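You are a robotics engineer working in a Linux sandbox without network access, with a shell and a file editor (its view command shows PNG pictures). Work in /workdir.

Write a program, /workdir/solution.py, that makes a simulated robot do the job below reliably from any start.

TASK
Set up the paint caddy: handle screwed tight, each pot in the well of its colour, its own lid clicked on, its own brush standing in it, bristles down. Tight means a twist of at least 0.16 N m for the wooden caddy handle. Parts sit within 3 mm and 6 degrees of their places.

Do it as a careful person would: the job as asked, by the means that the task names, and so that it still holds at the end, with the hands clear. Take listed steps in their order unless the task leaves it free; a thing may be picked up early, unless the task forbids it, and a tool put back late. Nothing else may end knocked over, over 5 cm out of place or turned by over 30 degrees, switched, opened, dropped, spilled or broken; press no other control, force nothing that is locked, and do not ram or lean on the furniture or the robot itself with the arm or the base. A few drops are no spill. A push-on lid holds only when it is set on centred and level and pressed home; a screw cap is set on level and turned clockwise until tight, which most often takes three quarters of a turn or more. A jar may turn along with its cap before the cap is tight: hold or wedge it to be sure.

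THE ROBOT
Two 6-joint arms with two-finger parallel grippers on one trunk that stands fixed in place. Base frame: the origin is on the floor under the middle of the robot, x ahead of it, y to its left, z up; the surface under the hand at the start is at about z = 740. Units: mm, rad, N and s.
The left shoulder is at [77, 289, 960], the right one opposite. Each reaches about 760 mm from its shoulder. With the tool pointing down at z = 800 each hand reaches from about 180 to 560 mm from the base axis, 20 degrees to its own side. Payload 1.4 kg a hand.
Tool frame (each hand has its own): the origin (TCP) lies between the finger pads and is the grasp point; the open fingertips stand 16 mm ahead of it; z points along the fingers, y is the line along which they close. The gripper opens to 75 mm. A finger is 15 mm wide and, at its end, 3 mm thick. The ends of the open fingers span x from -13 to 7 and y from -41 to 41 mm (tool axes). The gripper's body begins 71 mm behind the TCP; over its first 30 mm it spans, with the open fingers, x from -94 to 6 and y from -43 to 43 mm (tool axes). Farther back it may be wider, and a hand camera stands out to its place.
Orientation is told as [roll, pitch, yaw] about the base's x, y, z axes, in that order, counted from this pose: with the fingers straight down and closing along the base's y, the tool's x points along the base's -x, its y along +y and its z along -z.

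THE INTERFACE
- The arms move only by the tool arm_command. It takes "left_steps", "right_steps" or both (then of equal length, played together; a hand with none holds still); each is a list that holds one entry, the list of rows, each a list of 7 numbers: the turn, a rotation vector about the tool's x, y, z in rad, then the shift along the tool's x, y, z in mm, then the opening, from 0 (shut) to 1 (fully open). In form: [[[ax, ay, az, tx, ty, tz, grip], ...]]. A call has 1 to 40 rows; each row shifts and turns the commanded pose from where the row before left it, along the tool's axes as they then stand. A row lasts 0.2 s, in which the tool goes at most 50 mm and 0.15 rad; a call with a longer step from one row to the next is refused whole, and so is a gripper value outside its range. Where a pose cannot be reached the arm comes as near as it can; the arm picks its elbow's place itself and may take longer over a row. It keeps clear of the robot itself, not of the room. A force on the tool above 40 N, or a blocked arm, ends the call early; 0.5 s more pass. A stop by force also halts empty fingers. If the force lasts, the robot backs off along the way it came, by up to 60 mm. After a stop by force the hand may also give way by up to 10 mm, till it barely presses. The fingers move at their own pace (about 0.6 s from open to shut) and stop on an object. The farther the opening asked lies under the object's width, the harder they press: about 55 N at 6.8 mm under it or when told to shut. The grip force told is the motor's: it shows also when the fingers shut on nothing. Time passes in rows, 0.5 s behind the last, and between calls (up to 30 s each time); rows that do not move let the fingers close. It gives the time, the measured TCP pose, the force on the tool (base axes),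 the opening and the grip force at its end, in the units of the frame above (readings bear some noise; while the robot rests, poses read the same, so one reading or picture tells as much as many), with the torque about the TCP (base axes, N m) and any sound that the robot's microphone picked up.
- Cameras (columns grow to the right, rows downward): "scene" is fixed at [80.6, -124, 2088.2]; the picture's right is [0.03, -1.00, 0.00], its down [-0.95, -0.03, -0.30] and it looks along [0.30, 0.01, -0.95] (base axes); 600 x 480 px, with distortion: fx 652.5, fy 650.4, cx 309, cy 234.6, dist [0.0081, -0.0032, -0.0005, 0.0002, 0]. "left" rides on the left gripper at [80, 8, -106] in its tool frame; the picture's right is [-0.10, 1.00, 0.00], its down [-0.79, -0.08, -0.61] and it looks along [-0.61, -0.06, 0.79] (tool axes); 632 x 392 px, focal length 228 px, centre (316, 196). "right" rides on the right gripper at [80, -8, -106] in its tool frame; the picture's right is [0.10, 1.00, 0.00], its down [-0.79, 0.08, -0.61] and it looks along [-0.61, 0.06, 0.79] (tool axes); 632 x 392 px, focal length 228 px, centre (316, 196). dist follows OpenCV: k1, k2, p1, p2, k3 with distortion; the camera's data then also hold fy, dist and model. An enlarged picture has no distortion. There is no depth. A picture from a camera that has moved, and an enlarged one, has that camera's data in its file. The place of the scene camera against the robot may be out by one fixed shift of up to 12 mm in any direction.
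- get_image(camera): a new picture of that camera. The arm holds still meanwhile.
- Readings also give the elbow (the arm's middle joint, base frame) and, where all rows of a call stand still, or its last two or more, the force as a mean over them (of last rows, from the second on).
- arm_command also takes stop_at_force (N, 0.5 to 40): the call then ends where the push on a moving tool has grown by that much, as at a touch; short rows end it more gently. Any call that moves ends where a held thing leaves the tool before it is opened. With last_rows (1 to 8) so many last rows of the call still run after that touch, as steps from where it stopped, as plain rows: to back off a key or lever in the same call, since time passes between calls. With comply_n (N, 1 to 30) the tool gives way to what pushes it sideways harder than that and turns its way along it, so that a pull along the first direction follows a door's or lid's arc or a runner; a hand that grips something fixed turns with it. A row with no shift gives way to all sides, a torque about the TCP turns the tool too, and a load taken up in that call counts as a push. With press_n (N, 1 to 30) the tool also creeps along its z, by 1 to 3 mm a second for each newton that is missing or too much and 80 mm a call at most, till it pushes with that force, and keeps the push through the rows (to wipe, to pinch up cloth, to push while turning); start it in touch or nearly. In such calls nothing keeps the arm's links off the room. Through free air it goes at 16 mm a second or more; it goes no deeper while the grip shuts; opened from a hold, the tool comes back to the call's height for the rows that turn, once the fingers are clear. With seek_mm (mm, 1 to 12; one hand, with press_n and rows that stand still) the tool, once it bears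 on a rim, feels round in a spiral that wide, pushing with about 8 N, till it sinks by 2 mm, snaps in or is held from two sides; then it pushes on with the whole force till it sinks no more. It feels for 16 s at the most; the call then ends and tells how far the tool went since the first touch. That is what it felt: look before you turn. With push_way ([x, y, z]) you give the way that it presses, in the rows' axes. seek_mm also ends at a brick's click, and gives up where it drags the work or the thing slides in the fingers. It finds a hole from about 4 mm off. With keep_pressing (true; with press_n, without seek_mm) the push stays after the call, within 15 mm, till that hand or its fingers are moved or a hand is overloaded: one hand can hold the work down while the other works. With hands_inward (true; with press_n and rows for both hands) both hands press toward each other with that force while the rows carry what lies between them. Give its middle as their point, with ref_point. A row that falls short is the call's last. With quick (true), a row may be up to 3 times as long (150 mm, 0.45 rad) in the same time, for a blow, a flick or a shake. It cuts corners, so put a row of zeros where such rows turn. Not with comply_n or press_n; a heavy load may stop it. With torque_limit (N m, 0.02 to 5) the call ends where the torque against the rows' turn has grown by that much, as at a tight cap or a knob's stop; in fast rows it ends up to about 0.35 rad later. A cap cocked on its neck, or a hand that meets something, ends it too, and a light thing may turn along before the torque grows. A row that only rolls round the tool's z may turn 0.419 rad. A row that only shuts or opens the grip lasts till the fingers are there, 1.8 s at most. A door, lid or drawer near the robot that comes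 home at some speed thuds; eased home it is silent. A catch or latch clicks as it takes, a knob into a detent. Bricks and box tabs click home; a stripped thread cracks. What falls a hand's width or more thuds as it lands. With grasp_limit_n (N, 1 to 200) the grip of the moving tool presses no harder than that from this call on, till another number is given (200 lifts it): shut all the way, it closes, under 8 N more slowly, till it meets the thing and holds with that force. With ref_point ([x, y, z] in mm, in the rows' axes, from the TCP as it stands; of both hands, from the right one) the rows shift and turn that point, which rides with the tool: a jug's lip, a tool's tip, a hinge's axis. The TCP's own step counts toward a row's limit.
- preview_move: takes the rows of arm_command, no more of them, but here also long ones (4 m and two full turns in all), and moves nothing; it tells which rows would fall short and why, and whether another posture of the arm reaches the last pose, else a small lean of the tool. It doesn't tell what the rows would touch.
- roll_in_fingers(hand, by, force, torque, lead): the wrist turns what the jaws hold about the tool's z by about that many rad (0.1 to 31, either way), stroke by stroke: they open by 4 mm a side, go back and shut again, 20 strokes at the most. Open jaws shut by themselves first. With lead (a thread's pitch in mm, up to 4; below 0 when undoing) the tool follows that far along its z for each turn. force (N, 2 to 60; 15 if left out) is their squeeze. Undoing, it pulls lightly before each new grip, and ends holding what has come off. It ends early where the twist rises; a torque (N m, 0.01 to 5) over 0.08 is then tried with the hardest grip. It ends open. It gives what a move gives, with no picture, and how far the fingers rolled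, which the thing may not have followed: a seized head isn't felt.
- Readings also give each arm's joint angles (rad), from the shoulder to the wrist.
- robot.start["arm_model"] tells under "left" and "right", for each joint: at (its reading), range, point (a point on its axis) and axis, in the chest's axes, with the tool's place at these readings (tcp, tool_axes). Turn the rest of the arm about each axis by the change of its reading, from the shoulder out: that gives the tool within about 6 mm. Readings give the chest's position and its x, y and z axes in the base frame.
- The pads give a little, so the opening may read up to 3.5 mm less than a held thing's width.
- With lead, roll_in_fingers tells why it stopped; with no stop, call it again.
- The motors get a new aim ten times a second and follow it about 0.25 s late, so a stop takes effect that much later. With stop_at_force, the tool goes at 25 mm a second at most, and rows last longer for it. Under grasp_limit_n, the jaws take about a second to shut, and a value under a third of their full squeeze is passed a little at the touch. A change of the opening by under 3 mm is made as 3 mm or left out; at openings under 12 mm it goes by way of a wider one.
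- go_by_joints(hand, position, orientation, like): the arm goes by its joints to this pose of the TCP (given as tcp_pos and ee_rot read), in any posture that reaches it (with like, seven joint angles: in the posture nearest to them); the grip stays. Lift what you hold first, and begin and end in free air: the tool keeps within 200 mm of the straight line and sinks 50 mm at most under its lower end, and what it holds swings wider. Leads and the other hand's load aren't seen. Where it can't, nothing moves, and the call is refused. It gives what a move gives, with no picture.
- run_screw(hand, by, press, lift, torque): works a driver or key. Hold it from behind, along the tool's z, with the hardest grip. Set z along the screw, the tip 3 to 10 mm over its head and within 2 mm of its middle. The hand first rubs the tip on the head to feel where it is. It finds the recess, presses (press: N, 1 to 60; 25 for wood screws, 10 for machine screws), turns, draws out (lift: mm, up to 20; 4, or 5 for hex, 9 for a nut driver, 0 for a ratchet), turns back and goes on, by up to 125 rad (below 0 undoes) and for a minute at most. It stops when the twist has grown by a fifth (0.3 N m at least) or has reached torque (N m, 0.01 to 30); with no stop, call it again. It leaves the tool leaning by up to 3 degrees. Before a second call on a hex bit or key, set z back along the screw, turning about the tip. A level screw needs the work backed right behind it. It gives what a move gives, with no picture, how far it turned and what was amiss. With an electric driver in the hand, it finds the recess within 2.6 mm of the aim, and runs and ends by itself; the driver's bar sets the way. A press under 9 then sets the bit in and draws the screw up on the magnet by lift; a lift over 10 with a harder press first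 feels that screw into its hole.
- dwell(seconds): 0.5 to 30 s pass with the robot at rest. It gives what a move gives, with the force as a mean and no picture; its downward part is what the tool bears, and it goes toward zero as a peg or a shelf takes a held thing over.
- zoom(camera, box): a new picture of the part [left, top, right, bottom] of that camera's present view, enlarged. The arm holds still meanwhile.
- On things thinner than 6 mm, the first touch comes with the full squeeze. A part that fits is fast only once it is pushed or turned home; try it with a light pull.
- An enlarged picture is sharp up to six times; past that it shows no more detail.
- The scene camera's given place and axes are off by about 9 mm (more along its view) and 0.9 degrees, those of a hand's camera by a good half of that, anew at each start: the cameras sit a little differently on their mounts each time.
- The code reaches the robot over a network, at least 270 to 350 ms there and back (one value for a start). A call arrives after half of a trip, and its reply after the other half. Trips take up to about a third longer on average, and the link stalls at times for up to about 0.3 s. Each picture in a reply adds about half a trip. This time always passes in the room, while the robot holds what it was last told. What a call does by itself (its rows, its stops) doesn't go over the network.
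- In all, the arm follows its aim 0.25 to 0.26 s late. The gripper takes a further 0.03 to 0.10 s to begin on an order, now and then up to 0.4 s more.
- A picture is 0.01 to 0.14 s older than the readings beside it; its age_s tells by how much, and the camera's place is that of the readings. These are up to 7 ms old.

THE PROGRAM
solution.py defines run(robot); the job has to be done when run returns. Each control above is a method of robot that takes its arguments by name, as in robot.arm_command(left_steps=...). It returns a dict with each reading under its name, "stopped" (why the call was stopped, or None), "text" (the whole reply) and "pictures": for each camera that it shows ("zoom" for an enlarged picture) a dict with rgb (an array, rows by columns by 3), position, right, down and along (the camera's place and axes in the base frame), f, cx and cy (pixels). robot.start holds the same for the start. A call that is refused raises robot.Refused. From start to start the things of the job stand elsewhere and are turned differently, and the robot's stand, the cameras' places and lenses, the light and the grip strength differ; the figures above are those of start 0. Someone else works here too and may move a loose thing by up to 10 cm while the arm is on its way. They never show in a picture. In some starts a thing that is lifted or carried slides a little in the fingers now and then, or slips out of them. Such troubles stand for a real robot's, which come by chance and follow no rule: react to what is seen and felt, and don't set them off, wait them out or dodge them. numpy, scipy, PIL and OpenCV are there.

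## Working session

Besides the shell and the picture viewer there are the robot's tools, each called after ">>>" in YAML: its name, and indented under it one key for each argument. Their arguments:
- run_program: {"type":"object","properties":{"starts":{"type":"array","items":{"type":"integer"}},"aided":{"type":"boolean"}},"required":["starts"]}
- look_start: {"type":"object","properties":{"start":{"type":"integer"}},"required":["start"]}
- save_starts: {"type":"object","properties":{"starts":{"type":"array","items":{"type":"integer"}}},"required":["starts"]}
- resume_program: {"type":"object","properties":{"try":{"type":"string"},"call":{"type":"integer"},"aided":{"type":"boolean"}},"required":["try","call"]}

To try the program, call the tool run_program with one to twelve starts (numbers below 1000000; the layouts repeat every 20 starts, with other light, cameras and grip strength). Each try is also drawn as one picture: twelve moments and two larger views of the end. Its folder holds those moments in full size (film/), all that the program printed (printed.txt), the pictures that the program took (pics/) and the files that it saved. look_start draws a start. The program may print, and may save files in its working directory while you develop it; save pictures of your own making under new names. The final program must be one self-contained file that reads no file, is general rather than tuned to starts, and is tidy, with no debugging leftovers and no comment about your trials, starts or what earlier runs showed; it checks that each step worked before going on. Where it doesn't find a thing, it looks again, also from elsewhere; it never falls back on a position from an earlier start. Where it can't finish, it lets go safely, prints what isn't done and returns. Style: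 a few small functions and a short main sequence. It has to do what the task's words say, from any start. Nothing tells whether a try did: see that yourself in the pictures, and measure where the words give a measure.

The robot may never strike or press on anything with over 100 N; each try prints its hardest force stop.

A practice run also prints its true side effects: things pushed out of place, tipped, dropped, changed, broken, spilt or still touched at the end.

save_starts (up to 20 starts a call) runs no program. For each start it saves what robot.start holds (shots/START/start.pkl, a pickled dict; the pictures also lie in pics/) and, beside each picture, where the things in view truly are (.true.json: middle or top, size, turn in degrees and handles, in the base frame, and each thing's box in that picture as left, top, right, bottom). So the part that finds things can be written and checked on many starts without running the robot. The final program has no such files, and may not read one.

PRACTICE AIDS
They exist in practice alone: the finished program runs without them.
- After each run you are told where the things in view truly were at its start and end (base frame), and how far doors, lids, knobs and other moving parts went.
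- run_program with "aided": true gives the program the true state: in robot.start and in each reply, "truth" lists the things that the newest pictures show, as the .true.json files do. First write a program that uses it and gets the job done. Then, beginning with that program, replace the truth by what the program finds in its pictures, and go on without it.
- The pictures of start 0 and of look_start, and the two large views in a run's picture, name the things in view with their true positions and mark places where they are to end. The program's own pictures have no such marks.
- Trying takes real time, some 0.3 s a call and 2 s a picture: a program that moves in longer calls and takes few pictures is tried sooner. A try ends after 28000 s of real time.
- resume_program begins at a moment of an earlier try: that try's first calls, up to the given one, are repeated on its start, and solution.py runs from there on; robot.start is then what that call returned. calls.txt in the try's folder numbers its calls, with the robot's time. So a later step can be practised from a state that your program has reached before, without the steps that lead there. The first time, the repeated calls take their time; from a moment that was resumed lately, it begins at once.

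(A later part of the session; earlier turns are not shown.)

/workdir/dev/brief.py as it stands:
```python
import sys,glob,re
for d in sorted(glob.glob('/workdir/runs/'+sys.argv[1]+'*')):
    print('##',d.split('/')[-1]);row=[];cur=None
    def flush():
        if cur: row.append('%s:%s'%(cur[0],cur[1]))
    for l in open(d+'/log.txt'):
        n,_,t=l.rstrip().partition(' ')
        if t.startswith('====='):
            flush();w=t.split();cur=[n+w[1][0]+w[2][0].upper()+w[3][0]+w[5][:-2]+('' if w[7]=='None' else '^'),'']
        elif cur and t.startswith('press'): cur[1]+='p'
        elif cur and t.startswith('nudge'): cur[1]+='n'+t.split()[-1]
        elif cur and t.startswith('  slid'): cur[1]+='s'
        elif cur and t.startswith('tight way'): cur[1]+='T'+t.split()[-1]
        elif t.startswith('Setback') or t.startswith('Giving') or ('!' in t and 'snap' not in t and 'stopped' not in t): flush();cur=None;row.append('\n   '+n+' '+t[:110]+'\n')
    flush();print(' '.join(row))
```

```bash
cd /workdir; ls; wc -l src/*.py; python3 dev/brief.py 039 | head -100
```

```text
__pycache__
dev
pics
runs
shots
solution.py
src
src_old1
src_old2
src_old3
src_old4
start0
  305 src/p1_base.py
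  153 src/p2_vision.py
  167 src/p3_things.py
   93 src/p4_world.py
  149 src/p5_cal.py
  207 src/p5_survey.py
  230 src/p6_moves.py
  345 src/p7_steps.py
   51 src/p8_main.py
 1700 total
## 039_start90

   #57    ! heard: thud
 #103bPr59^:ss #121bPr15:p #145rLl45:ppppppppppppp 
   #223 Setback: the red lid does not go in
 #279rLl28^: #299rLr52^: #319rLr53^: #338rLl15:ps 
   #361 Setback: the red lid is not seen in the fingers
 #417rLl15:pspspsppppsppspppp 
   #494 Setback: the red lid does not go in
 
   #497    ! heard: thud
 
   #497 Setback: a part slipped from the fingers
 #545rLl0:pppppppppsppspp 
   #622 Setback: the red lid does not go in
 #678rLl15:ppppppppspspspspsp 
   #755 Setback: the red lid does not go in
 #812rLl38:ppppppppppppp 
   #890 Setback: the red lid does not go in
 #946rLl22:ssspspspspspspsppsppppsp 
   #1026 Setback: the red lid does not go in
 #1082rLl15:pspspspspspspspspspspspsp 
   #1160 Setback: the red lid does not go in
 #1216rLl30:p #1244yLl2: 
   #1246 Setback: the yellow lid is not where it was
 #1294yLl45^: #1312yLr53^: #1334yLr53^: #1352yLl0:p #1381gLl38^: #1401gLr25^: #1421gLr25^: #1440gLr29^: #1458gLr25^: #1477gLr28^: #1495gLr25^: #1514gLr28^: #1532gLr29^: #1551gLr25^: #1569gLr29^: #1588gLr29^: #1606gLr28^: #1625gLr29^: #1643gLr29^: #1662gLr29^: #1680gLr29^: #1699gLr29^: #1717gLr25^: #1736gLr29^: #1754gLr25^: #1773gLr29^: #1791gLr28^: #1810gLr29^: #1828gLr25^: #1847gLr28^: #1913gLr35^:ss #1931gLr34^: #1950gLr34^: #1968gLr34^: #1987gLr34^: #2005gLr34^: #2024gLr34^: #2042gLr34^: #2061gLr34^: 
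   #2069 Setback: a part slipped from the fingers
 #2117gLl6^:ss #2135gLl10^: #2154gLl0^: #2172gLl10^: #2191gLl10^: #2209gLl0^: #2228gLl10^: #2246gLl0^: #2265gLl10^: #2283gLl0^: #2302gLl10^: #2320gLl0^: #2339gLl10^: #2357gLl0^: #2376gLl10^: #2394gLl0^: #2413gLl10^: #2431gLl10^: #2450gLl6^: #2468gLl10^: #2487gLl0^: #2505gLl10^: #2524gLl0^: #2542gLl10^: #2561gLl0^: #2579gLl10^: #2598gLl0^: #2616gLl10^: #2635gLl0^: #2653gLl10^: #2719gLl7^: #2738gLl10^:ss #2757gLl6^: #2775gLl10^: #2794gLl0^: #2812gLl10^: #2831gLl0^: #2849gLl10^: #2868gLl0^: #2886gLl10^: #2905gLl0^: #2923gLl10^: #2942gLl0^: #2960gLl10^: #2979gLl0^: #2997gLl10^: #3016gLl0^: #3034gLl10^:ss #3053gLl0^: #3071gLl10^: #3090gLl0^:ss #3108gLl10^: #3127gLl0^: #3145gLl10^: #3164gLl0^: #3183gLl10^: #3202gLl0^: #3220gLl10^: #3239gLl0^: #3257gLl10^: #3323gLl0^: #3342gLl10^: #3361gLl0^: #3379gLl10^: #3398gLl0^: #3416gLl10^: #3435gLl0^: #3453gLl10^:ss #3472gLl0^: #3490gLl10^: #3509gLl0^: #3527gLl10^: #3546gLl0^: #3564gLl10^: #3583gLl0^: #3601gLl10^: #3620gLl0^: #3638gLl10^: #3657gLl0^: #3675gLl10^: #3694gLl0^: #3712gLl10^: #3731gLl0^: #3749gLl10^: #3768gLl0^: #3786gLl10^: #3805gLl0^: #3823gLl10^:ss #3842gLl0^:ss #3860gLl10^: #3926gLl0^: #3945gLl10^: #3964gLl10^: #3982gLl10^: #4001gLl10^:ss #4019gLl0^: #4038gLl10^: #4056gLl10^: #4075gLl0^: #4093gLl10^: #4112gLl0^: #4130gLl10^: #4149gLl0^: #4167gLl10^: #4186gLl0^: #4204gLl10^: #4223gLl0^:ss #4241gLl10^:ss #4260gLl0^: #4278gLl10^: #4297gLl10^: #4315gLl10^: #4334gLl10^:ss #4352gLl0^: #4371gLl10^: #4389gLl0^: #4408gLl10^: #4426gLl0^: #4445gLl10^: #4463gLl0^: #4529gLl9^: #4548gLl0^: #4566gLl10^: #4585gLl0^: #4603gLl10^: #4622gLl0^: #4640gLl10^: #4659gLl0^: #4677gLl10^: #4696gLl0^: #4714gLl10^: #4733gLl0^: #4751gLl10^: #4770gLl0^:ss #4788gLl10^: #4807gLl0^: #4825gLl10^: #4844gLl10^:ss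 #4862gLl10^: #4881gLl0^: #4899gLl10^: #4918gLl0^: #4936gLl10^: #4955gLl0^: #4973gLl10^: #4992gLl10^: #5010gLl0^: #5029gLl10^: #5047gLl0^: #5066gLl10^: #5132gLl0^: #5150gLl10^: #5169gLl0^: #5187gLl10^: #5206gLl0^: #5224gLl10^: #5243gLl0^: #5261gLl10^: #5280gLl0^: #5298gLl10^: #5317gLl0^: #5335gLl10^: #5354gLl0^: #5372gLl10^:ss #5391gLl0^: #5409gLl10^: #5428gLl0^: #5446gLl10^: #5465gLl0^: #5483gLl10^: #5502gLl0^: #5520gLl10^: #5539gLl0^: #5557gLl10^:s #5576gLl0^: #5594gLl10^: #5613gLl0^: #5631gLl10^: #5650gLl0^: #5668gLl10^: #5734gLl9^: #5753gLl0^: #5772gLl10^: #5790gLl0^: #5809gLl10^: #5827gLl0^: #5846gLl10^:ss #5864gLl0^: #5883gLl10^: #5901gLl0^: #5920gLl10^: #5938gLl0^: #5957gLl10^: #5975gLl0^:ss #5994gLl10^: #6012gLl0^:ss #6031gLl10^: #6049gLl0^: #6068gLl10^: #6086gLl0^: #6105gLl10^: #6123gLl0^: #6142gLl10^: #6160gLl0^: #6179gLl10^: #6197gLl0^: #6216gLl10^: #6234gLl0^: #6253gLl10^: #6271gLl10^: #6338gLl6^:ss #6357gLl10^: #6376gLl0^: #6394gLl10^: #6413gLl0^: #6431gLl10^: #6450gLl0^: #6468gLl10^: #6487gLl0^: #6505gLl10^: #6524gLl0^: #6542gLl10^: #6561gLl0^: #6579gLl10^: #6598gLl0^: #6616gLl10^: #6635gLl0^: #6653gLl10^: #6672gLl0^: #6690gLl10^: #6709gLl0^: #6727gLl10^: #6746gLl0^: #6764gLl10^: #6783gLl0^: #6801gLl10^: #6820gLl0^: #6838gLl10^: #6857gLl0^: #6875gLl10^: #6941gLl6^: #6960gLl10^: #6979gLl0^: #6997gLl10^: #7016gLl0^: #7034gLl10^: #7053gLl0^: #7071gLl10^:ss #7090gLl0^: #7108gLl10^: #7127gLl0^: #7145gLl10^: #7164gLl0^: #7182gLl10^: #7201gLl0^: #7219gLl10^: #7238gLl0^: #7256gLl10^: #7275gLl10^: #7293gLl0^: #7312gLl10^: #7330gLl0^: #7349gLl10^: #7367gLl0^: #7386gLl10^: #7404gLl0^: #7423gLl10^: #7441gLl0^: #7460gLl10^: #7478gLl0^:
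```

```bash
cd /workdir; cat src/p8_main.py; cat src/p7_steps.py
```

```text
# ---------------------------------------------------------------- the job

def assemble(world):
    """Bring forward what would get hemmed in, then put every part in its place, in order."""
    world.bold, handle = False, world.handle
    for part in world.pots + world.lids:
        if part not in world.seated and part.pose is not None and stranded(world, part):
            move = next_move(world, part, False)
            if move:
                carry_out(world, move)
    if handle not in world.seated and handle.pose is not None and world.caddy.distance(handle.pose[:3, 3]) < 12 and upright(handle.pose):
        screw_on(world)
    for _ in range(30):
        todo = [part for part in world.parts if part not in world.seated]
        if todo:
            carry_out(world, plan(world, todo[0]))


def work(world):
    """Look, assemble and look again, until a look finds everything in place or nothing is gained."""
    best, fruitless = 0, 0
    while fruitless < 10:
        try:
            back_off(world)
            survey(world)
            if len(world.seated) == len(world.parts):
                return
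            assemble(world)
        except (Trouble, world.active.robot.Refused) as trouble:
            print("Setback:", trouble)
            world.dead_ends.append(world.active.tool)
            _print("Setback:", str(trouble)[:70]); keep(world)  # DEV
        fruitless = 0 if len(world.seated) > best else fruitless + 1
        best = max(best, len(world.seated))


def run(robot):
    robot = Spy(robot)  # DEV
    world = World(make_arms(robot))
    try:
        calibrate(world)
        work(world)
        back_off(world)
        park(world, world.active)
    except (Trouble, robot.Refused) as trouble:
        print("Giving up:", trouble)
    todo = [part.name for part in world.parts if part not in world.seated]
    print("Not done: " + ", ".join(todo) if todo else "The caddy is set up.")
    _print("Not done:", todo)  # DEV


# ---------------------------------------------------------------- handling

TRIALS = [(0, 0)] * 3 + [(1.5, 0), (-1.5, 0), (0, 1.5), (0, -1.5)] * 2 + [(3, 0), (-3, 0)]      # mm off the aim


def around(thing, margin):
    return np.vstack([thing.hull() + margin * way for way in np.r_[np.eye(3), -np.eye(3)]])


def sight(world, arm, part):
    """Measure where a resting part is. Returns the view."""
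    view = look(arm, around(part, 14))
    fit = Fit(part, [view], part.pose, play(part, part.pose, 6), 10, world.things())
    shot(view, 'see %s: %d %.2f' % (part.name, fit.count, fit.share), [fit], [(part, fit.pose)])  # DEV
    print('see', part.name, fit.count, round(fit.share, 2), difference(part.pose, fit.pose)[:3], apply(fit.pose, [0, 0, part.length / 2]), tru(part))  # DEV
    if not fit.good(20, 0.6):
        raise Trouble(f"the {part.name} is not where it was")
    part.pose = fit.pose
    return view


def sight_load(world, arm, view):
    """Measure how the part sits in the fingers: as it was gripped, unless it has slid. Tells if it is there."""
    part, guess, spread = arm.load, view.tool @ arm.gripped, np.array([1.5, 1.5, 1.5, 0.02, 0.02, 0])
    fit = Fit(part, [view], guess, spread, 5, world.things())
    if not fit.good(25, 0.8) or norm(difference(guess, fit.pose)[:5] / spread[:5]) > 3:
        slid = max((Fit(part, [view], guess, wide * spread, 4 * wide, world.things()) for wide in (3, 6)),
                   key=lambda fit: fit.count)
        print('  slid?', fit.count, round(fit.share, 2), difference(guess, fit.pose)[:5] / spread[:5], slid.count, round(slid.share, 2))  # DEV
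        if slid.good(1.15 * fit.count + 3, 0.65):
            fit, arm.gripped = slid, inv(view.tool) @ slid.pose
    d = difference(guess, fit.pose)  # DEV
    shot(view, 'held %s: %d %.2f' % (part.name, fit.count, fit.share), [fit], [(part, fit.pose)])  # DEV
    print('held', part.name, fit.count, round(fit.share, 2), d[:3], np.degrees(d[3:5]), apply(fit.pose, [0, 0, part.length / 2]), round(np.degrees(np.arccos(fit.pose[2, 2])), 1), tru(part))  # DEV
    if fit.good(15, 0.45):
        part.pose, arm.held = fit.pose, inv(view.tool) @ fit.pose
    return fit.good(15, 0.45) or fit.visible < 20


def sight_caddy_again(world, views):
    caddy = world.caddy
    fit = Fit(caddy, views, levelled(caddy.pose), [4, 4, 1, 0.004, 0.004, 0.03], 8, world.things())
    shot(views[0], 'caddy: %d %.2f' % (fit.count, fit.share), [fit], [(caddy, fit.pose)])  # DEV
    print('caddy', fit.count, round(fit.share, 2), difference(caddy.pose, fit.pose)[:3], fit.pose[:3, 3], ypr(fit.pose), tru(caddy))  # DEV
    if fit.good(40, 0.5):
        world.set_caddy(fit.pose)
    elif fit.visible > 60:
        raise Trouble("the caddy is not where it was")


def measure(world, arm):
    """Look at the load and at its place together. Returns the place."""
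    part = arm.load
    seat = world.caddy.place(part)
    entry = apply(seat, ellipse(0, 0, 36, 36, 8)[0] + UP * (DESCENT[part.kind][0] - 22))
    views = [look(arm), look(arm, np.vstack([around(part, 8), entry]))]
    if not sight_load(world, arm, views[1]):
        raise Trouble(f"the {part.name} is not seen in the fingers")
    sight_caddy_again(world, views)
    seat = world.caddy.place(part)
    if part.kind == "lid":
        pot = world.pots[COLOURS.index(part.tint)]
        fit = Fit(pot, views[1:], pot.pose, [1, 1, 0.5, 0.01, 0.01, 0], 4, world.things())
        shot(views[1], 'pot: %d %.2f' % (fit.count, fit.share), [fit], [(pot, fit.pose)])  # DEV
        print('pot', fit.count, round(fit.share, 2), apply(fit.pose, UP * 62) - apply(pot.pose, UP * 62))  # DEV
        if fit.good(20, 0.6):
            seat = shifted(seat, (apply(fit.pose, UP * pot.length) - apply(pot.pose, UP * pot.length)) * [1, 1, 0])
    return seat


def grasp(world, move):
    """Look at a part from close by and grip it. Returns the tool's pose."""
    part, arm, lift = move.part, move.arm, UP * LIFT[move.part.kind]
    grip = inv(part.pose) @ move.take
    for other in world.arms:
        if other is not arm:
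            park(world, other)
    arm.opening = wide = opening_for(part, part.pose, move.grasp.width, move.grasp.room)
    travel(world, arm, shifted(move.take, lift))
    sight(world, arm, part)
    arm.line(shifted(part.pose @ grip, 0.75 * lift), 5)
    sight(world, arm, part)
    T = part.pose @ grip
    if arm.room(T) < -0.04 or world.gap(arm, shifted(T, UP * (move.take - T)[2, 3]), arm.opening, [part]) < -5:
        raise Trouble(f"no room to take the {part.name}")
    arm.line(shifted(T, UP * 12), 6)
    arm.line(T, 3)
    print('at', arm.tool[:3, 3] - T[:3, 3], arm.force)  # DEV
    if norm(arm.tool[:3, 3] - T[:3, 3]) > 3:
        arm.line(T, 3)
        print('at', arm.tool[:3, 3] - T[:3, 3], arm.force)  # DEV
    if norm(arm.tool[:3, 3] - T[:3, 3]) > 6:
        raise Trouble(f"the fingers did not get around the {part.name}")
    held = inv(arm.tool) @ part.pose
    arm.grip(0, grasp_limit_n=SQUEEZE[part.kind])
    print('width', arm.width)  # DEV
    if not -5 < arm.width - move.grasp.width < 3:
        arm.grip(wide)
        raise Trouble(f"the fingers missed the {part.name}")
    arm.held = arm.gripped = shifted(held, [0, (inv(T) @ part.pose - held)[1, 3], 0])
    return T


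def take(world, move):
    """Grip a part, lift it and see how it is held."""
    part, arm, T = move.part, move.arm, grasp(world, move)
    arm.load, part.home = part, part.pose
    arm.line(shifted(T, headroom(world, part, part.pose)), 8)
    sight_load(world, arm, look(arm, around(part, 12)))


def let_go(world, arm):
    """Open the fingers, rise, and make sure that the part stays."""
    part = arm.load
    arm.press(arm.tool, 0)
    arm.load = None
    arm.grip(opening_for(part, part.pose, arm.width, 5.5))
    arm.line(shifted(arm.tool, UP * LIFT[part.kind]), 6)


def set_down(world, arm, stop, T):
    part = arm.load
    travel(world, arm, shifted(T, UP * LIFT[part.kind]))
    sight_load(world, arm, look(arm, around(part, 12)))
    T = carrying(arm.tool, arm.held, stop)
    arm.line(shifted(T, UP * 8), 5)
    arm.line(shifted(T, -UP), 2)
    arm.press(T, 2)
    print('set', arm.tool[:3, 3] - T[:3, 3], arm.force)  # DEV
    let_go(world, arm)
    part.pose = grounded(part, part.pose, stop)
    view = sight(world, arm, part)
    part.pose = grounded(part, part.pose, stop)
    if part.kind in HOLLOW and upright(stop) and not upright(part.home):
        part.pose = part.pose if right_way_round(part, part.pose, [view], []) else flipped(part, part.pose)


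def aim_at(world, arm):
    """The tool's pose with its load in place, measured from where it is."""
    T = carrying(arm.tool, arm.held, measure(world, arm))
    if arm.room(T) < -0.04 or world.gap(arm, T, arm.width + 6, [arm.load]) < -4:
        raise Trouble(f"the {arm.load.name} sits askew in the fingers")
    return T


def lower(arm, T, above, stops):
    """Lower the tool toward T by stages, no farther than it follows. Returns its height over T."""
    for start, stop in zip([above] + stops, stops):
        arm.follow(arm.joints(between(shifted(T, UP * start), shifted(T, UP * stop), 3)))
        print('down', stop, arm.tool[:3, 3] - T[:3, 3], arm.force)  # DEV
        if arm.tool[2, 3] - T[2, 3] > stop + 5:
            break
    arm.press(T, 3)
    print('press', arm.tool[:3, 3] - T[:3, 3], arm.force)  # DEV
    return arm.tool[2, 3] - T[2, 3]


def click(arm, T):
    """Press the lid home, ever harder. Tells if it was heard to snap."""
    arm.grip(0, grasp_limit_n=200)
    with suppress(Trouble):
        for push in (10, 16, 20, 24, 28):
            if "snap" not in arm.heard:
                arm.press(T, push)
                print('click', push, arm.tool[:3, 3] - T[:3, 3], arm.force, arm.heard)  # DEV
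    return "snap" in arm.heard


def insert(world, arm, T):
    """Lower the load into its place, trying anew where it lands on a rim."""
    part, strays, arm.heard = arm.load, [], ""
    above, stops, most = DESCENT[part.kind]
    travel(world, arm, shifted(T, UP * (above + 14)))
    T = aim_at(world, arm)
    ahead = unit((T[:3, 3] - (T @ arm.eye)[:3, 3]) * [1, 1, 0])
    for along, aside in TRIALS:
        offset = along * ahead + aside * np.cross(UP, ahead) - np.sum(strays, 0) / (len(strays) + 1)
        top, hover = (shifted(T, offset + UP * height) for height in (above + 9, above))
        if arm.drift >= 1000:
            arm.line(top, 5)
            arm.anchor()
        arm.follow(arm.joints(np.concatenate([between(arm.tool, top, 5), between(top, hover, 3)])))
        strays.append((arm.tool - hover)[:3, 3] * [1, 1, 0])
        print('   stray', strays[-1], offset)  # DEV
        T = aim_at(world, arm)
        offset = along * ahead + aside * np.cross(UP, ahead) - np.sum(strays, 0) / (len(strays) + 1)
        if lower(arm, shifted(T, offset), above, stops) < most and (part.kind != "lid" or click(arm, shifted(T, offset))):
            return T
    raise Trouble(f"the {part.name} does not go in")


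def turn_once(arm, arc, running):
    """One stroke, in a grip light enough to slip. While the twist is up, it goes on in small firm nudges.

    running collects the twists of free turning. Tells if the handle got tight.
    """
    done, firm = 0, False
    twists = []  # DEV
    while done < len(arc) - 1:
        piece = arc[done + 1:done + 2] if firm else arc[done + 1:done + 7]
        arm.follow(arm.joints(piece[::-2][::-1]), 9 if firm else 5)
        done, rise = done + len(piece), arm.twist - np.median(running)
        twists.append(arm.twist * (-1 if firm else 1))  # DEV
        if firm and rise > 0.28:
            print('nudge', np.round(np.array(twists) * 100), arm.twist)  # DEV
            return True
        if firm != (rise > 0.12):
            firm = not firm
            arm.grip(0, grasp_limit_n=40 if firm else 20)
        running += [arm.twist] * (not firm)
    print('stroke', np.round(np.array(twists) * 100), arm.tool[:3, 3] - arc[-1][:3, 3], arm.force, arm.width)  # DEV
    return False


def screw(world, arm, T, steps):
    """Turn the handle clockwise from T, stroke by stroke, until it is tight."""
    handle, held, running = world.handle, arm.held, [0.08]
    arm.load = None
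    for count in range(int(450 / steps) + 2):
        seat = world.caddy.place(handle)
        T, axis = carrying(T, held, shifted(seat, UP * 3)), pose(p=seat[:3, 3])
        arc = axis @ pose(about(2, np.radians(-2.5 * np.arange(2 * steps - 3)))) @ inv(axis) @ T
        if count:
            arm.settle(T)
        arm.grip(0, grasp_limit_n=20)
        if not 30 < arm.width < 39:
            raise Trouble("the fingers missed the handle")
        if turn_once(arm, arc, running):
            draw_near(world, arm)
            arm.load = handle
            return
        arm.press(arc[-1], 0)
        arm.grip(56)
        arm.follow(arm.joints(np.concatenate([arc[::-4], [T]])))
        handle.pose = shifted(seat, UP * 2)
        sight_caddy_again(world, [look(arm)])
        print('   ', tru(handle))  # DEV
    raise Trouble("the handle does not get tight")


def draw_near(world, arm):
    """Pull a far caddy a little nearer by its tight handle, so that its lids can be reached and pressed."""
    caddy, T = world.caddy, arm.tool
    way = max((min(((hand.shoulder - caddy.place(pot)[:3, 3]) * [1, 1, 0] for hand in world.arms), key=norm)
               for pot in world.pots), key=norm)
    others = np.vstack([thing.hull() for thing in world.things() if thing not in (caddy, world.handle)])
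    for pull in np.outer((40, 30, 20), unit(way)) if norm(way) > 605 else []:
        goal = shifted(T, pull)
        if (caddy.distance(others - pull).min() > 3 and arm.room(goal) > 0.04
                and world.gap(arm, goal, 60, [caddy, world.handle]) > 3):
            arm.press(T, 0)
            arm.line(shifted(goal, UP * 3), 2)
            print('drawn', pull, (arm.tool - T)[:3, 3], arm.force)  # DEV
            world.set_caddy(shifted(caddy.pose, (arm.tool - T)[:3, 3] * [1, 1, 0]))
            return


def check(world, arm, part):
    """Make sure by sight that a part sits in its place."""
    part.pose = world.caddy.place(part)
    views = [look(arm), look(arm, around(part, 14))]
    sight_caddy_again(world, views)
    seat = world.caddy.place(part)
    fit = Fit(part, views[1:], seat, [2, 2, 3, 0.04, 0.04, 0], 6, world.things())
    shot(views[1], 'check %s: %d %.2f' % (part.name, fit.count, fit.share), [fit], [(part, fit.pose)])  # DEV
    d = difference(seat, fit.pose); print('CHECK', part.name, fit.count, round(fit.share, 2), d[:3], np.degrees(d[3:5]), tru(part))  # DEV
    if not fit.good(15, 0.5):
        raise Trouble(f"the {part.name} is not in its place")


def deliver(world, arm):
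    """Put the load in its place and make it fast."""
    part = arm.load
    if part is world.handle:
        run = stroke(world, arm, inv(arm.held))
        T = run[0] if len(run) else None
    else:
        _, T = rate(world, arm, part, world.caddy.place(part), inv(arm.held), arm.width + 9)
    if T is None:
        raise Trouble(f"no room to place the {part.name}")
    T = insert(world, arm, T)
    if part is world.handle:
        screw(world, arm, T, len(run))
    leave(world, arm)


def leave(world, arm):
    part = arm.load
    world.seated.append(part)
    let_go(world, arm)
    check(world, arm, part)


def screw_on(world):
    """Tighten a handle that already stands on its thread."""
    holds = last_holds(world, world.handle)
    if not holds:
        raise Trouble("there is no room to turn the handle")
    arm, k = next(iter(holds))
    hold = grasps(world.handle)[k]
    run = stroke(world, arm, hold.pose)
    screw(world, arm, grasp(world, Move(world.handle, arm, hold, run[0], None, None)), len(run))
    leave(world, arm)


def carry_out(world, move):
    keep(world)  # DEV
    print('=====', move.part.name, move.arm.side, 'tilt', np.degrees(np.arccos(-move.take[2, 2])).round(), 'stop', move.stop if move.stop is None else move.stop[:3, 3], 'BOLD' * world.bold)  # DEV
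    if move.part in world.seated:
        world.seated.remove(move.part)
    take(world, move)
    if move.stop is None:
        deliver(world, move.arm)
    else:
        set_down(world, move.arm, move.stop, move.leave)


def put_down(world, arm):
    """Free the hand by setting its load down as it is held: where it came from, upright, lying or at least low."""
    part, options = arm.load, []
    stops = [(part.home, 40)] * bool(world.caddy.distance(part.home[:3, 3]) > 10)
    for spot in free_spots(world, part):
        stops += [(pose(p=spot), 40)] * (part.kind != "brush")
        stops += [(lying(part, spot, yaw), 20) for yaw in np.arange(8) * np.pi / 4]
        stops += [(shifted(part.pose, spot - part.hull()[np.argmin(part.hull()[:, 2])]), 0)]
    for stop, bonus in stops:
        merit, T = rate(world, arm, part, stop, inv(arm.held), opening_for(part, stop, arm.width))
        options.append((merit + bonus, stop, T))
    merit, stop, T = max(options, key=lambda option: option[0])
    if T is None:
        raise Trouble(f"there is nowhere to put the {part.name} down")
    set_down(world, arm, stop, T)


def back_off(world):
    """After a setback, get the hand that was at work empty and clear."""
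    arm = world.active
    if arm.load:
        arm.line(shifted(arm.tool, UP * (20 + 60 * (arm.load.kind == "brush"))), 5)
        put_down(world, arm)
    elif arm.tool[2, 3] < 940:
        arm.grip(max(arm.opening, arm.width + 11))
        arm.line(shifted(arm.tool, UP * 45), 6)
```

```bash
cd /workdir; cat src/p6_moves.py; cat src/p5_survey.py
```

```text
# ---------------------------------------------------------------- planning

GRIPS = {"pot": [(48, 6, 13), (53, 6, 13), (53, 10, 6), (14, 6, 13)],    # height on the part, on the pad; room a side
         "lid": [(14, 6, 9.5), (14, 10, 9.5), (16, 11, 6), (7, 11, 6)],
         "brush": [(122, 6, 12), (132, 6, 12), (128, 11, 6), (120, 13.5, 6)],
         "handle": [(90, 6, 12), (50, 8, 9), (90, 11, 6), (50, 11, 5)]}
SQUEEZE = {"pot": 20, "lid": 30, "brush": 20, "handle": 30}
LIFT = {"pot": 45, "lid": 40, "brush": 60, "handle": 45}

# Heights of a part over its place: hovering, the stops on the way down, the most at which it is in.
DESCENT = {"handle": (21, [10], 10), "pot": (29, [16, 1], 6), "lid": (15, [4], 5.5), "brush": (89, [60, 30, 3], 12)}

CRAMPED = 100                  # merit lost by a pose with next to no room, which is used only if there is no other way

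Grasp = namedtuple("Grasp", "pose width room cost")             # pose: of the tool in the part's frame
Move = namedtuple("Move", "part arm grasp take leave stop")     # take, leave: tool poses; stop: where on the table


def grasps(part):
    """The ways to hold a part, but for a turn about its axis."""
    found = []
    for rank, (height, depth, room) in enumerate(GRIPS[part.kind]):
        width = 2 * part.radius(height)
        balls = hand_balls("left", width + 5)
        for tilt in np.radians(np.arange(-180, 180, 7.5) if height < part.length / 2 - 1 else np.arange(-135, 136, 7.5)):
            G = tool_pose(UP * height, 0, tilt) @ pose(p=[3, 0, -depth])
            if (part.depth(apply(G, balls[:, :3])) - balls[:, 3]).min() > 0.5:
                found.append(Grasp(G, width, room, 1.5 * rank + 5 * abs(tilt - 0.25)))
    return found


def opening_for(part, at, width, room=4.5):
    """How far the fingers open to pass over a part at this pose and reach a grip of this width."""
    return min((2 * part.profile[:, 1].max() if abs(at[2, 2]) > 0.5 else width) + 2 * room, 75)


def headroom(world, part, at):
    """The way up that frees a part at this pose."""
    return UP * max(LIFT[part.kind], (DESCENT[part.kind][0] + 12) * (world.caddy.distance(at[:3, 3]) < 0))


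def rate(world, arm, part, at, G, opening):
    """Of all turns of the tool pose G about the part at pose `at`, the best and its merit."""
    lift = headroom(world, part, at)
    T = at @ pose(about(2, np.radians(np.arange(0, 360, 6)))) @ G
    room = np.minimum(arm.room(T), arm.room(shifted(T, lift)))
    usable = (room > 0) & ((T @ arm.eye)[:, 2, 3] > TABLE + 20)
    if not usable.any():
        return -np.inf, None
    T, room = T[usable], room[usable]
    gap = np.full(len(T), np.inf)
    for share in (0, 0.4, 1):
        clear = gap > -3
        if clear.any():
            gap[clear] = np.minimum(gap[clear], world.gap(arm, shifted(T[clear], lift * share), opening, [part]))
    merit = np.where(gap > -3, np.minimum(gap, 12) + 25 * np.minimum(room, 0.3), -np.inf)
    merit -= 0.5 * abs(arm.joints(T)[:, 5]) + CRAMPED * ((gap < 1.5) | (room < 0.04))
    sights = np.linspace((T @ arm.eye)[:, :3, 3], T[:, :3, 3], 8, axis=1)[:, 1:-2]
    merit += 0.4 * np.clip(world.clearance(sights, 8, [part]), -15, 0)
    for end in world.dead_ends:
        merit -= 3 * (norm((T - end)[:, :3, 3], axis=1) < 110) * (norm((T - end)[:, :3, :3], axis=(1, 2)) < 0.7)
    return merit.max(), T[np.argmax(merit)] if merit.max() > -np.inf else None


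def choices(world, part, at, end, among=None):
    """The usable holds at one end of a move ("taking" or "leaving"): {(arm, grasp number): (merit, tool pose)}."""
    options, found = grasps(part), {}
    for arm, k in among if among is not None else product(world.arms, range(len(options))):
        opening = opening_for(part, at, options[k].width, options[k].room if end == "taking" else 4.5)
        merit, T = rate(world, arm, part, at, options[k].pose, opening)
        if merit > (-np.inf if world.bold else -CRAMPED / 2):
            found[arm, k] = merit - 0.6 * options[k].cost, T
    return found


def best_move(part, takes, leaves, stop):
    """The best move by a grasp that serves at both ends, or None."""
    both = {key: (takes[key][0], leaves[key][0]) for key in takes if key in leaves}
    if not both:
        return None
    key = max(both, key=lambda key: min(both[key]) + 0.3 * sum(both[key]))
    return Move(part, key[0], grasps(part)[key[1]], takes[key][1], leaves[key][1], stop)


def overhang(arm, T):
    """How far the fingers reach out from the wrist, which limits how hard they can press down."""
    return norm((T[:3, 3] - frames(arm.side, arm.joints(T))[1][3])[:2])


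def last_holds(world, part):
    """The holds with which a part can be put in its place."""
    if part is world.handle:
        runs = {(arm, k): (stroke(world, arm, grasp.pose), grasp.cost)
                for arm, (k, grasp) in product(world.arms, enumerate(grasps(part))) if grasp.width > 30}
        holds = {key: (min(len(run), 20) - 2 * cost, run[0]) for key, (run, cost) in runs.items() if len(run)}
        return dict(sorted(holds.items(), key=lambda item: -item[1][0])[:20 if world.bold else 1])
    holds = choices(world, part, world.caddy.place(part), "leaving")
    if part.kind != "lid" or not holds or world.bold:
        return holds
    spans = {key: overhang(key[0], T) for key, (_, T) in holds.items()}
    return {key: holds[key] for key in holds if spans[key] < max(110, min(spans.values()) + 10)}


def next_move(world, part, direct):
    """The next move toward the part's place: straight there, or by a stop on the table, upright or lying."""
    takes, leaves = choices(world, part, part.pose, "taking"), last_holds(world, part)
    if not takes or not leaves:
        return None
    if direct and (upright(part.pose) or part.kind not in HOLLOW) and best_move(part, takes, leaves, None):
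        return best_move(part, takes, leaves, None)
    spots, onward = free_spots(world, part), dict(leaves)
    for stop in [pose(p=spot) for spot in spots if part.kind != "brush"]:
        if choices(world, part, stop, "taking", leaves):
            sets = choices(world, part, stop, "leaving")
            if best_move(part, takes, sets, stop):
                return best_move(part, takes, sets, stop)
            onward.update(sets)
    if upright(part.pose) and part.kind != "brush":
        return None
    for spot, yaw in product(spots, np.radians([180, 135, 225, 90, 270, 0, 45, 315])):
        stop = lying(part, spot, yaw)
        move = best_move(part, takes, choices(world, part, stop, "leaving", takes), stop)
        if move and choices(world, part, stop, "taking", onward):
            return move
    return None


def stranded(world, part):
    """Whether a part would be hard to take once those before it are in place."""
    with world.supposing({other: world.caddy.place(other) for other in world.parts[:world.parts.index(part)]}):
        return len(choices(world, part, part.pose, "taking")) < 2


def clearing_move(world, part, kinds):
    """A move of something of these kinds that stands in this part's way, or None."""
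    fixed = [part] + [thing for lid, pot in zip(world.lids, world.pots) if lid in world.seated for thing in (lid, pot)]
    fixed += [brush for brush in world.brushes if brush in world.seated]
    movable = [other for other in world.things() if other.kind in kinds and other not in fixed]
    ends = np.array([part.pose[:3, 3], world.caddy.place(part)[:3, 3]])
    movable = sorted(movable, key=lambda other: other.distance(ends).min())[:4]
    for group in [[other] for other in movable] + [movable]:
        with world.supposing({other: None for other in group}):
            helps = next_move(world, part, True)
        for other in group if helps else []:
            move = next_move(world, other, False)
            if move:
                return move
    return None


def plan(world, part):
    """The move to make for this part: its own or a clearing one, with good room if that can be had."""
    if part.pose is None:
        raise Trouble(f"the {part.name} is not to be seen")
    for world.bold, kinds in ((False, HOLLOW), (True, (*HOLLOW, "brush"))):
        move = next_move(world, part, True) or clearing_move(world, part, kinds)
        if move:
            return move
    raise Trouble(f"there is no way to move the {part.name}")


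def travel(world, arm, T):
    """Take the hand and its load to T by the lowest way that is clear."""
    arm.anchor()
    start, end = arm.q + arm.slack, arm.joints(T)

    def raised(T, height):
        inward = unit((arm.shoulder - T[:3, 3]) * [1, 1, 0]) * max(height - 40, 0) * 0.4
        return np.clip(arm.joints(shifted(T, UP * height + inward)), LOW + 0.03, HIGH - 0.03)

    def tightness(path):
        tools = arm.at(path)
        gap = world.gap(arm, tools, max(arm.opening, arm.width), [arm.load])
        if arm.load:
            points = apply(tools, arm.load.hull(arm.held))
            gap = np.minimum(gap, np.minimum(world.clearance(points, 0, [arm.load]), points[..., 2].min(-1) - TABLE))
        away = [norm(tools[:, :3, 3] - tools[k, :3, 3], axis=1) for k in (0, -1)]
        slope = 0.1 if world.surveyed else 0.6
        need = np.minimum.reduce([gap[0] - 2 + slope * away[0], gap[-1] - 2 + slope * away[1], 18 + 0 * gap])
        return (need - gap).max()

    ways = []
    for first, second in ((0, 0), (40, 40), (0, 80), (80, 0), (80, 80), (140, 60), (60, 140), (140, 140), (200, 200), (270, 270)):
        stops = [start, raised(arm.tool, first), raised(T, second), end]
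        path = np.vstack([start] + [np.linspace(a, b, int(abs(b - a).max() / 0.05) + 2)[1:]
                                    for a, b in zip(stops, stops[1:]) if abs(b - a).max() > 0.003])
        ways.append((tightness(path), path))
        if ways[-1][0] <= 0:
            break
    tight, path = min(ways, key=lambda way: way[0])
    if tight > 0: print('tight way', arm.side, round(tight, 1))  # DEV
    if tight > 15 and world.surveyed:
        raise Trouble("no clear way")
    world.active = arm
    arm.follow(np.vstack([path[1:3], path[4:-3:2], path[-2:]]))


def carrying(tool, held, goal):
    """The tool pose nearest to this one that puts a held part at goal."""
    axis = (tool @ held)[:3, 2]
    turn = unit(np.cross(axis, goal[:3, 2])) * np.arccos(np.clip(axis @ goal[:3, 2], -1, 1))
    T = pose(rot(turn)) @ tool
    return shifted(T, goal[:3, 3] - (T @ held)[:3, 3])


def free_spots(world, part):
    """Places on the table with room around them, those that both arms reach well first."""
    table = cv2.convexHull(np.float32(world.spots)[:, :2].copy())
    places = np.array([(x, y, TABLE + 10) for y, x in product(range(-400, 401, 20), range(290, 560, 20))
                       if cv2.pointPolygonTest(table, (x, y), True) > -25])
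    room = np.min([thing.distance(places) for thing in world.things() if thing is not part], 0)
    merit = 3 * np.minimum(room, 95) - 0.5 * norm(places[:, :2] - [340, 0.4 * world.caddy.pose[1, 3]], axis=1)
    spots = []
    for k in np.argsort(-merit):
        if room[k] > 45 and all(norm(places[k, :2] - spot[:2]) > 50 for spot in spots):
            spots.append(places[k] - 10 * UP)
    return spots[:8]


def stroke(world, arm, G):
    """The longest clockwise run of tool poses around the seated handle, 5 degrees apart, for a hold G."""
    T = pose(about(2, np.radians(np.arange(350, -350, -5))), world.caddy.place(world.handle)[:3, 3]) @ G
    free = np.minimum(arm.room(T), arm.room(shifted(T, UP * 45))) > 0.07
    if free.any():
        free[free] = world.gap(arm, T[free], 60, [world.handle]) > 8
    run = max(np.split(np.arange(len(T)), np.flatnonzero(np.diff(free)) + 1), key=lambda run: free[run].sum())
    spare = max(len(run) - 21, 0) // 2
    return T[run[spare:len(run) - spare]] if free[run].sum() > 5 else []


# ---------------------------------------------------------------- finding things

CELL = 4.0
LEVELS = TABLE + np.array([7, 17, 37, 55, 90, 135])


def grid(xs, ys, zs=LEVELS):
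    """Points by level, row and column."""
    return np.stack(np.meshgrid(zs, ys, xs, indexing="ij")[::-1], -1, dtype=np.float32)


GRID = grid(np.arange(40, 860, CELL), np.arange(-860, 860, CELL))


def lying(part, middle, yaw, lean=0.0):
    R = about(2, yaw) @ about(1, lean - np.pi / 2)
    return pose(R, [*middle[:2], TABLE + part.profile[:, 1].max()]) @ pose(p=-UP * part.length / 2)


def upright(T):
    return T[2, 2] > 0.9


def grounded(thing, T, guess):
    """The pose nearest to T in which the thing rests as it does in the guess."""
    if thing.kind == "block":
        return shifted(levelled(T), UP * (Block.HEIGHT - Caddy.HEIGHT))
    middle = apply(T, UP * thing.length / 2)
    if abs(guess[2, 2]) > 0.9:
        return pose(guess[:3, :3], [*middle[:2], guess[2, 3]])
    return lying(thing, middle, np.arctan2(-T[1, 2], -T[0, 2]), np.clip(T[2, 2], -0.13, 0.13))


def rests(thing, fallen):
    """The poses in which a thing may rest over the origin of the table."""
    yaws = np.radians(np.arange(0, 360, 12))
    if thing.kind == "block":
        return pose(about(2, yaws / 2), UP * (TABLE + thing.HEIGHT))
    standing = [pose(p=UP * (TABLE + 8 * (thing.kind == "brush")))]
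    return standing + [lying(thing, (0, 0), yaw) for yaw in yaws if fallen or thing.kind == "handle"]


def play(thing, T, across):
    """How far a resting thing may be off along and about its own axes."""
    if abs(T[2, 2]) > 0.995:
        return np.array([across, across, 1, 0.01, 0.01, 0.1 * isinstance(thing, Box)])
    level = 1 - abs(T[2, :3])
    return np.r_[1 + across * level, 0.15 - (0.07 if thing.kind == "lid" else 0.12) * level[:2], 0]


def evidence(views, tint, known, points):
    """How much each point of a grid looks like this tint, in the views that show it."""
    total, weight = np.zeros((2, *points.shape[:3]), np.float32)
    for k, level in enumerate(points):
        hulls = [thing.hull() for thing in known if thing.tint == tint or thing.hull()[:, 2].max() > level[0, 0, 2]]
        for view in views:
            u, squares = view.pixels(level), (level - view.T[:3, 3]) ** 2 @ np.ones(3)
            seen = sample(view.free * ~view.cover(hulls, 1), u) * 400 ** 2 / squares
            total[k] += seen * sample(view.map(tint), u)
            weight[k] += seen
    return total / (weight + 0.2)


def best_views(views, points):
    """The views that show most of these points, and largest."""
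    return sorted(views, key=lambda view: -sample(view.free, view.pixels(points)[None]).mean() * view.scale(points[0]))[:5]


def flipped(part, T):
    return T @ pose(about(0, np.pi), UP * (part.length + part.profile[0, 0]))


def right_way_round(part, T, views, others):
    """Whether the dark, hollow end of a pot or lid is where this pose has it. A lid on edge leans away from it."""
    ring, vote = ellipse(0, 0, 1, 1, 24)[0], -3 * T[2, 2] * (part.kind == "lid" and abs(T[2, 2]) < 0.5)
    for view, end in product(views, (-1, 1)):
        points = apply(T, np.vstack([ring * r + UP * part.length * (end > 0) for r in (12, 16, 20)]))
        facing, u = end * T[:3, 2] @ unit(view.T[:3, 3] - points[0]), view.pixels(points)[None]
        if facing > 0.25 and (sample(view.free, u)[0] * unhidden(points, view.T[:3, 3], others)).mean() > 0.8:
            bright = np.uint8((view.rgb * (view.white.min() / view.white)).max(2))
            body = view.cover([part.hull(T)]) & (view.map(part.tint) > 50) | view.cover([points])
            shade = 255 * np.median(sample(bright, u)) / max(np.percentile(bright[body], 85), 1)
            vote -= HOLLOW[part.kind] * facing * end * (shade - 0.54 - 0.2 * end * T[2, 2])
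    print('  round', part.name, round(vote, 2))  # DEV
    return vote >= 0


def locate(thing, views, known, fallen):
    """The pose at which a thing best fills the evidence of its tint and fits the views, or None."""
    volume, half = evidence(views, thing.tint, known, GRID) ** 2, 28
    near = grid(*[np.arange(-half, half + 1) * CELL] * 2)
    scores = []
    for T in rests(thing, fallen):
        depth = thing.painted(apply(inv(T), near))
        inside, around = depth < -1, (depth > 4) & (depth < 22)
        stencil = np.float32(inside / inside.sum() - around / around.sum())
        scores.append(sum(cv2.matchTemplate(*pair, cv2.TM_CCORR) for pair in zip(volume, stencil)))
    scores, fits = np.array(scores), []
    for _ in range(5):
        k, j, i = np.unravel_index(np.argmax(scores), scores.shape)
        if scores[k, j, i] < 0.12 or any(fit.good(100, 0.85) for fit in fits):
            break
        T = shifted(rests(thing, fallen)[k], GRID[0, j + half, i + half] * [1, 1, 0])
        for guess in [T] if upright(T) else [T, flipped(thing, T)]:
            fits.append(Fit(thing, best_views(views, thing.hull(T)), guess, play(thing, guess, 8), 10, known))
            fits[-1].pose = grounded(thing, fits[-1].pose, guess)
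            fits[-1].score = scores[k, j, i]  # DEV
        scores[:, max(j - 6, 0):j + 7, max(i - 6, 0):i + 7] = 0
    if not any(f.good(30, 0.8) for f in fits): print('locate', thing.name, [(round(float(f.score), 2), f.count, round(float(f.share), 2)) for f in fits])  # DEV
    return best_pose(thing, fits, views, known)


def locate_perched(part, views, known):
    """The pose of a part that lies on something or leans against it, from the shape of its evidence, or None."""
    points = grid(np.arange(150, 800, 5.0), np.arange(-600, 650, 5.0), TABLE + np.arange(3, 160, 6))
    blobs, _ = label(evidence(views, part.tint, known, points) > 0.55)
    sizes, fits = np.bincount(blobs.ravel())[1:], []
    for blob in [points[blobs == k + 1] for k in np.argsort(-sizes)[:4] if sizes[k] > 15]:
        axes = np.linalg.eigh(np.cov(blob.T))[1].T
        for axis in np.r_[axes, -axes] if part.kind in HOLLOW else (axes[2], -axes[2]):
            R = about(2, np.arctan2(axis[1], axis[0])) @ about(1, np.arccos(axis[2]))
            T = pose(R, blob.mean(0) - axis * (part.length + part.profile[0, 0]) / 2)
            near = best_views(views, part.hull(T))
            T = Fit(part, near, T, [15, 15, 15, 0.3, 0.3, 0], 14, known).pose
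            fits.append(Fit(part, near, T, [4, 4, 4, 0.1, 0.1, 0], 6, known))
        print('perched', part.name, len(blob), blob.mean(0), [(f.count, round(float(f.share), 2)) for f in fits])  # DEV
    return best_pose(part, fits, views, known)


def best_pose(thing, fits, views, known):
    fits = [fit for fit in fits if fit.good(30, 0.6)]
    if not fits:
        return None
    T = max(fits, key=lambda fit: fit.weight * fit.share).pose
    return flipped(thing, T) if thing.kind in HOLLOW and not right_way_round(thing, T, views, known) else T


def park(world, arm):
    if norm(arm.tool[:3, 3] - parking(arm)[:3, 3]) > 20:
        travel(world, arm, parking(arm))


def sweep(world):
    """Views of the whole table, from other places each time."""
    views, rng = [], np.random.default_rng(world.sweeps)
    for arm in sorted(world.arms, key=lambda arm: arm is not world.active):
        park(world, arm)
    for arm in world.arms:
        arm.opening = 75.0
        for T in fan(arm):
            other = pose(about(2, rng.uniform(-0.3, 0.3)) @ T[:3, :3], T[:3, 3] + [0, rng.uniform(-40, 40), 0])
            travel(world, arm, other if world.sweeps and arm.room(other) > 0.05 else T)
            views.append(look(arm))
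        park(world, arm)
    world.sweeps += 1
    return views


def locate_caddy(world, views):
    caddy, guess = world.caddy, levelled(world.caddy.pose)
    for view in sorted(views, key=lambda view: abs(view.T[1, 3] - caddy.pose[1, 3])):
        world.set_caddy(guess)
        fit = Fit(caddy, views, guess, play(caddy, guess, 8), 10, world.seated)
        if fit.good(150, 0.7):
            return world.set_caddy(fit.pose)
        guess = levelled(spot_caddy(world, view, True).pose)
    raise Trouble("the caddy is not to be seen")


def fit_in_place(world, part, views, others):
    return Fit(part, views, world.caddy.place(part), [2, 2, 4, 0.04, 0.04, 0], 6, others)


def find(world, thing, views, known, stage):
    """Search for a thing in the ways of this stage, the likelier ones first."""
    if stage == "perched" and thing is not world.block:
        return locate_perched(thing, views, known)
    T = locate(thing, views, known, stage == "fallen")
    if T is None and thing is not world.block:
        fit = fit_in_place(world, thing, views, known)
        T = fit.pose if fit.good(40, 0.7) else None
    return T


def survey(world):
    """Look over the table and find everything."""
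    world.surveyed = False
    views = sweep(world)
    pickle.dump([dump(v) for v in views], open('views%03d.pkl' % SPY[0].n, 'wb')); keep(world)  # DEV
    locate_caddy(world, views)
    for part in list(world.seated):
        fit = fit_in_place(world, part, views, [world.caddy, *world.seated])
        print('  seated', part.name, fit.count, round(fit.share, 2), difference(part.pose, fit.pose)[:3], tru(part))  # DEV
        if fit.visible > 40 and fit.share < 0.4:
            world.seated.remove(part)
    known = [world.caddy, *world.seated]
    for stage in ("standing", "standing", "fallen", "perched"):
        for thing in (world.block, *world.brushes, *world.pots, *world.lids, world.handle):
            if thing not in known:
                thing.pose = find(world, thing, views, known, stage)
                known += [thing] * (thing.pose is not None)
                if thing.pose is not None: print('  found', thing.name, apply(thing.pose, UP * getattr(thing, 'length', 0) / 2), round(thing.pose[2, 2], 2), tru(thing), stage)  # DEV
    world.spots += [thing.hull().mean(0)[:2] for thing in known]
    world.spots += list(apply(world.caddy.pose, list(product((-150, -50, 50, 150), (-40, 40), [0])))[:, :2])
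    world.surveyed = True
```

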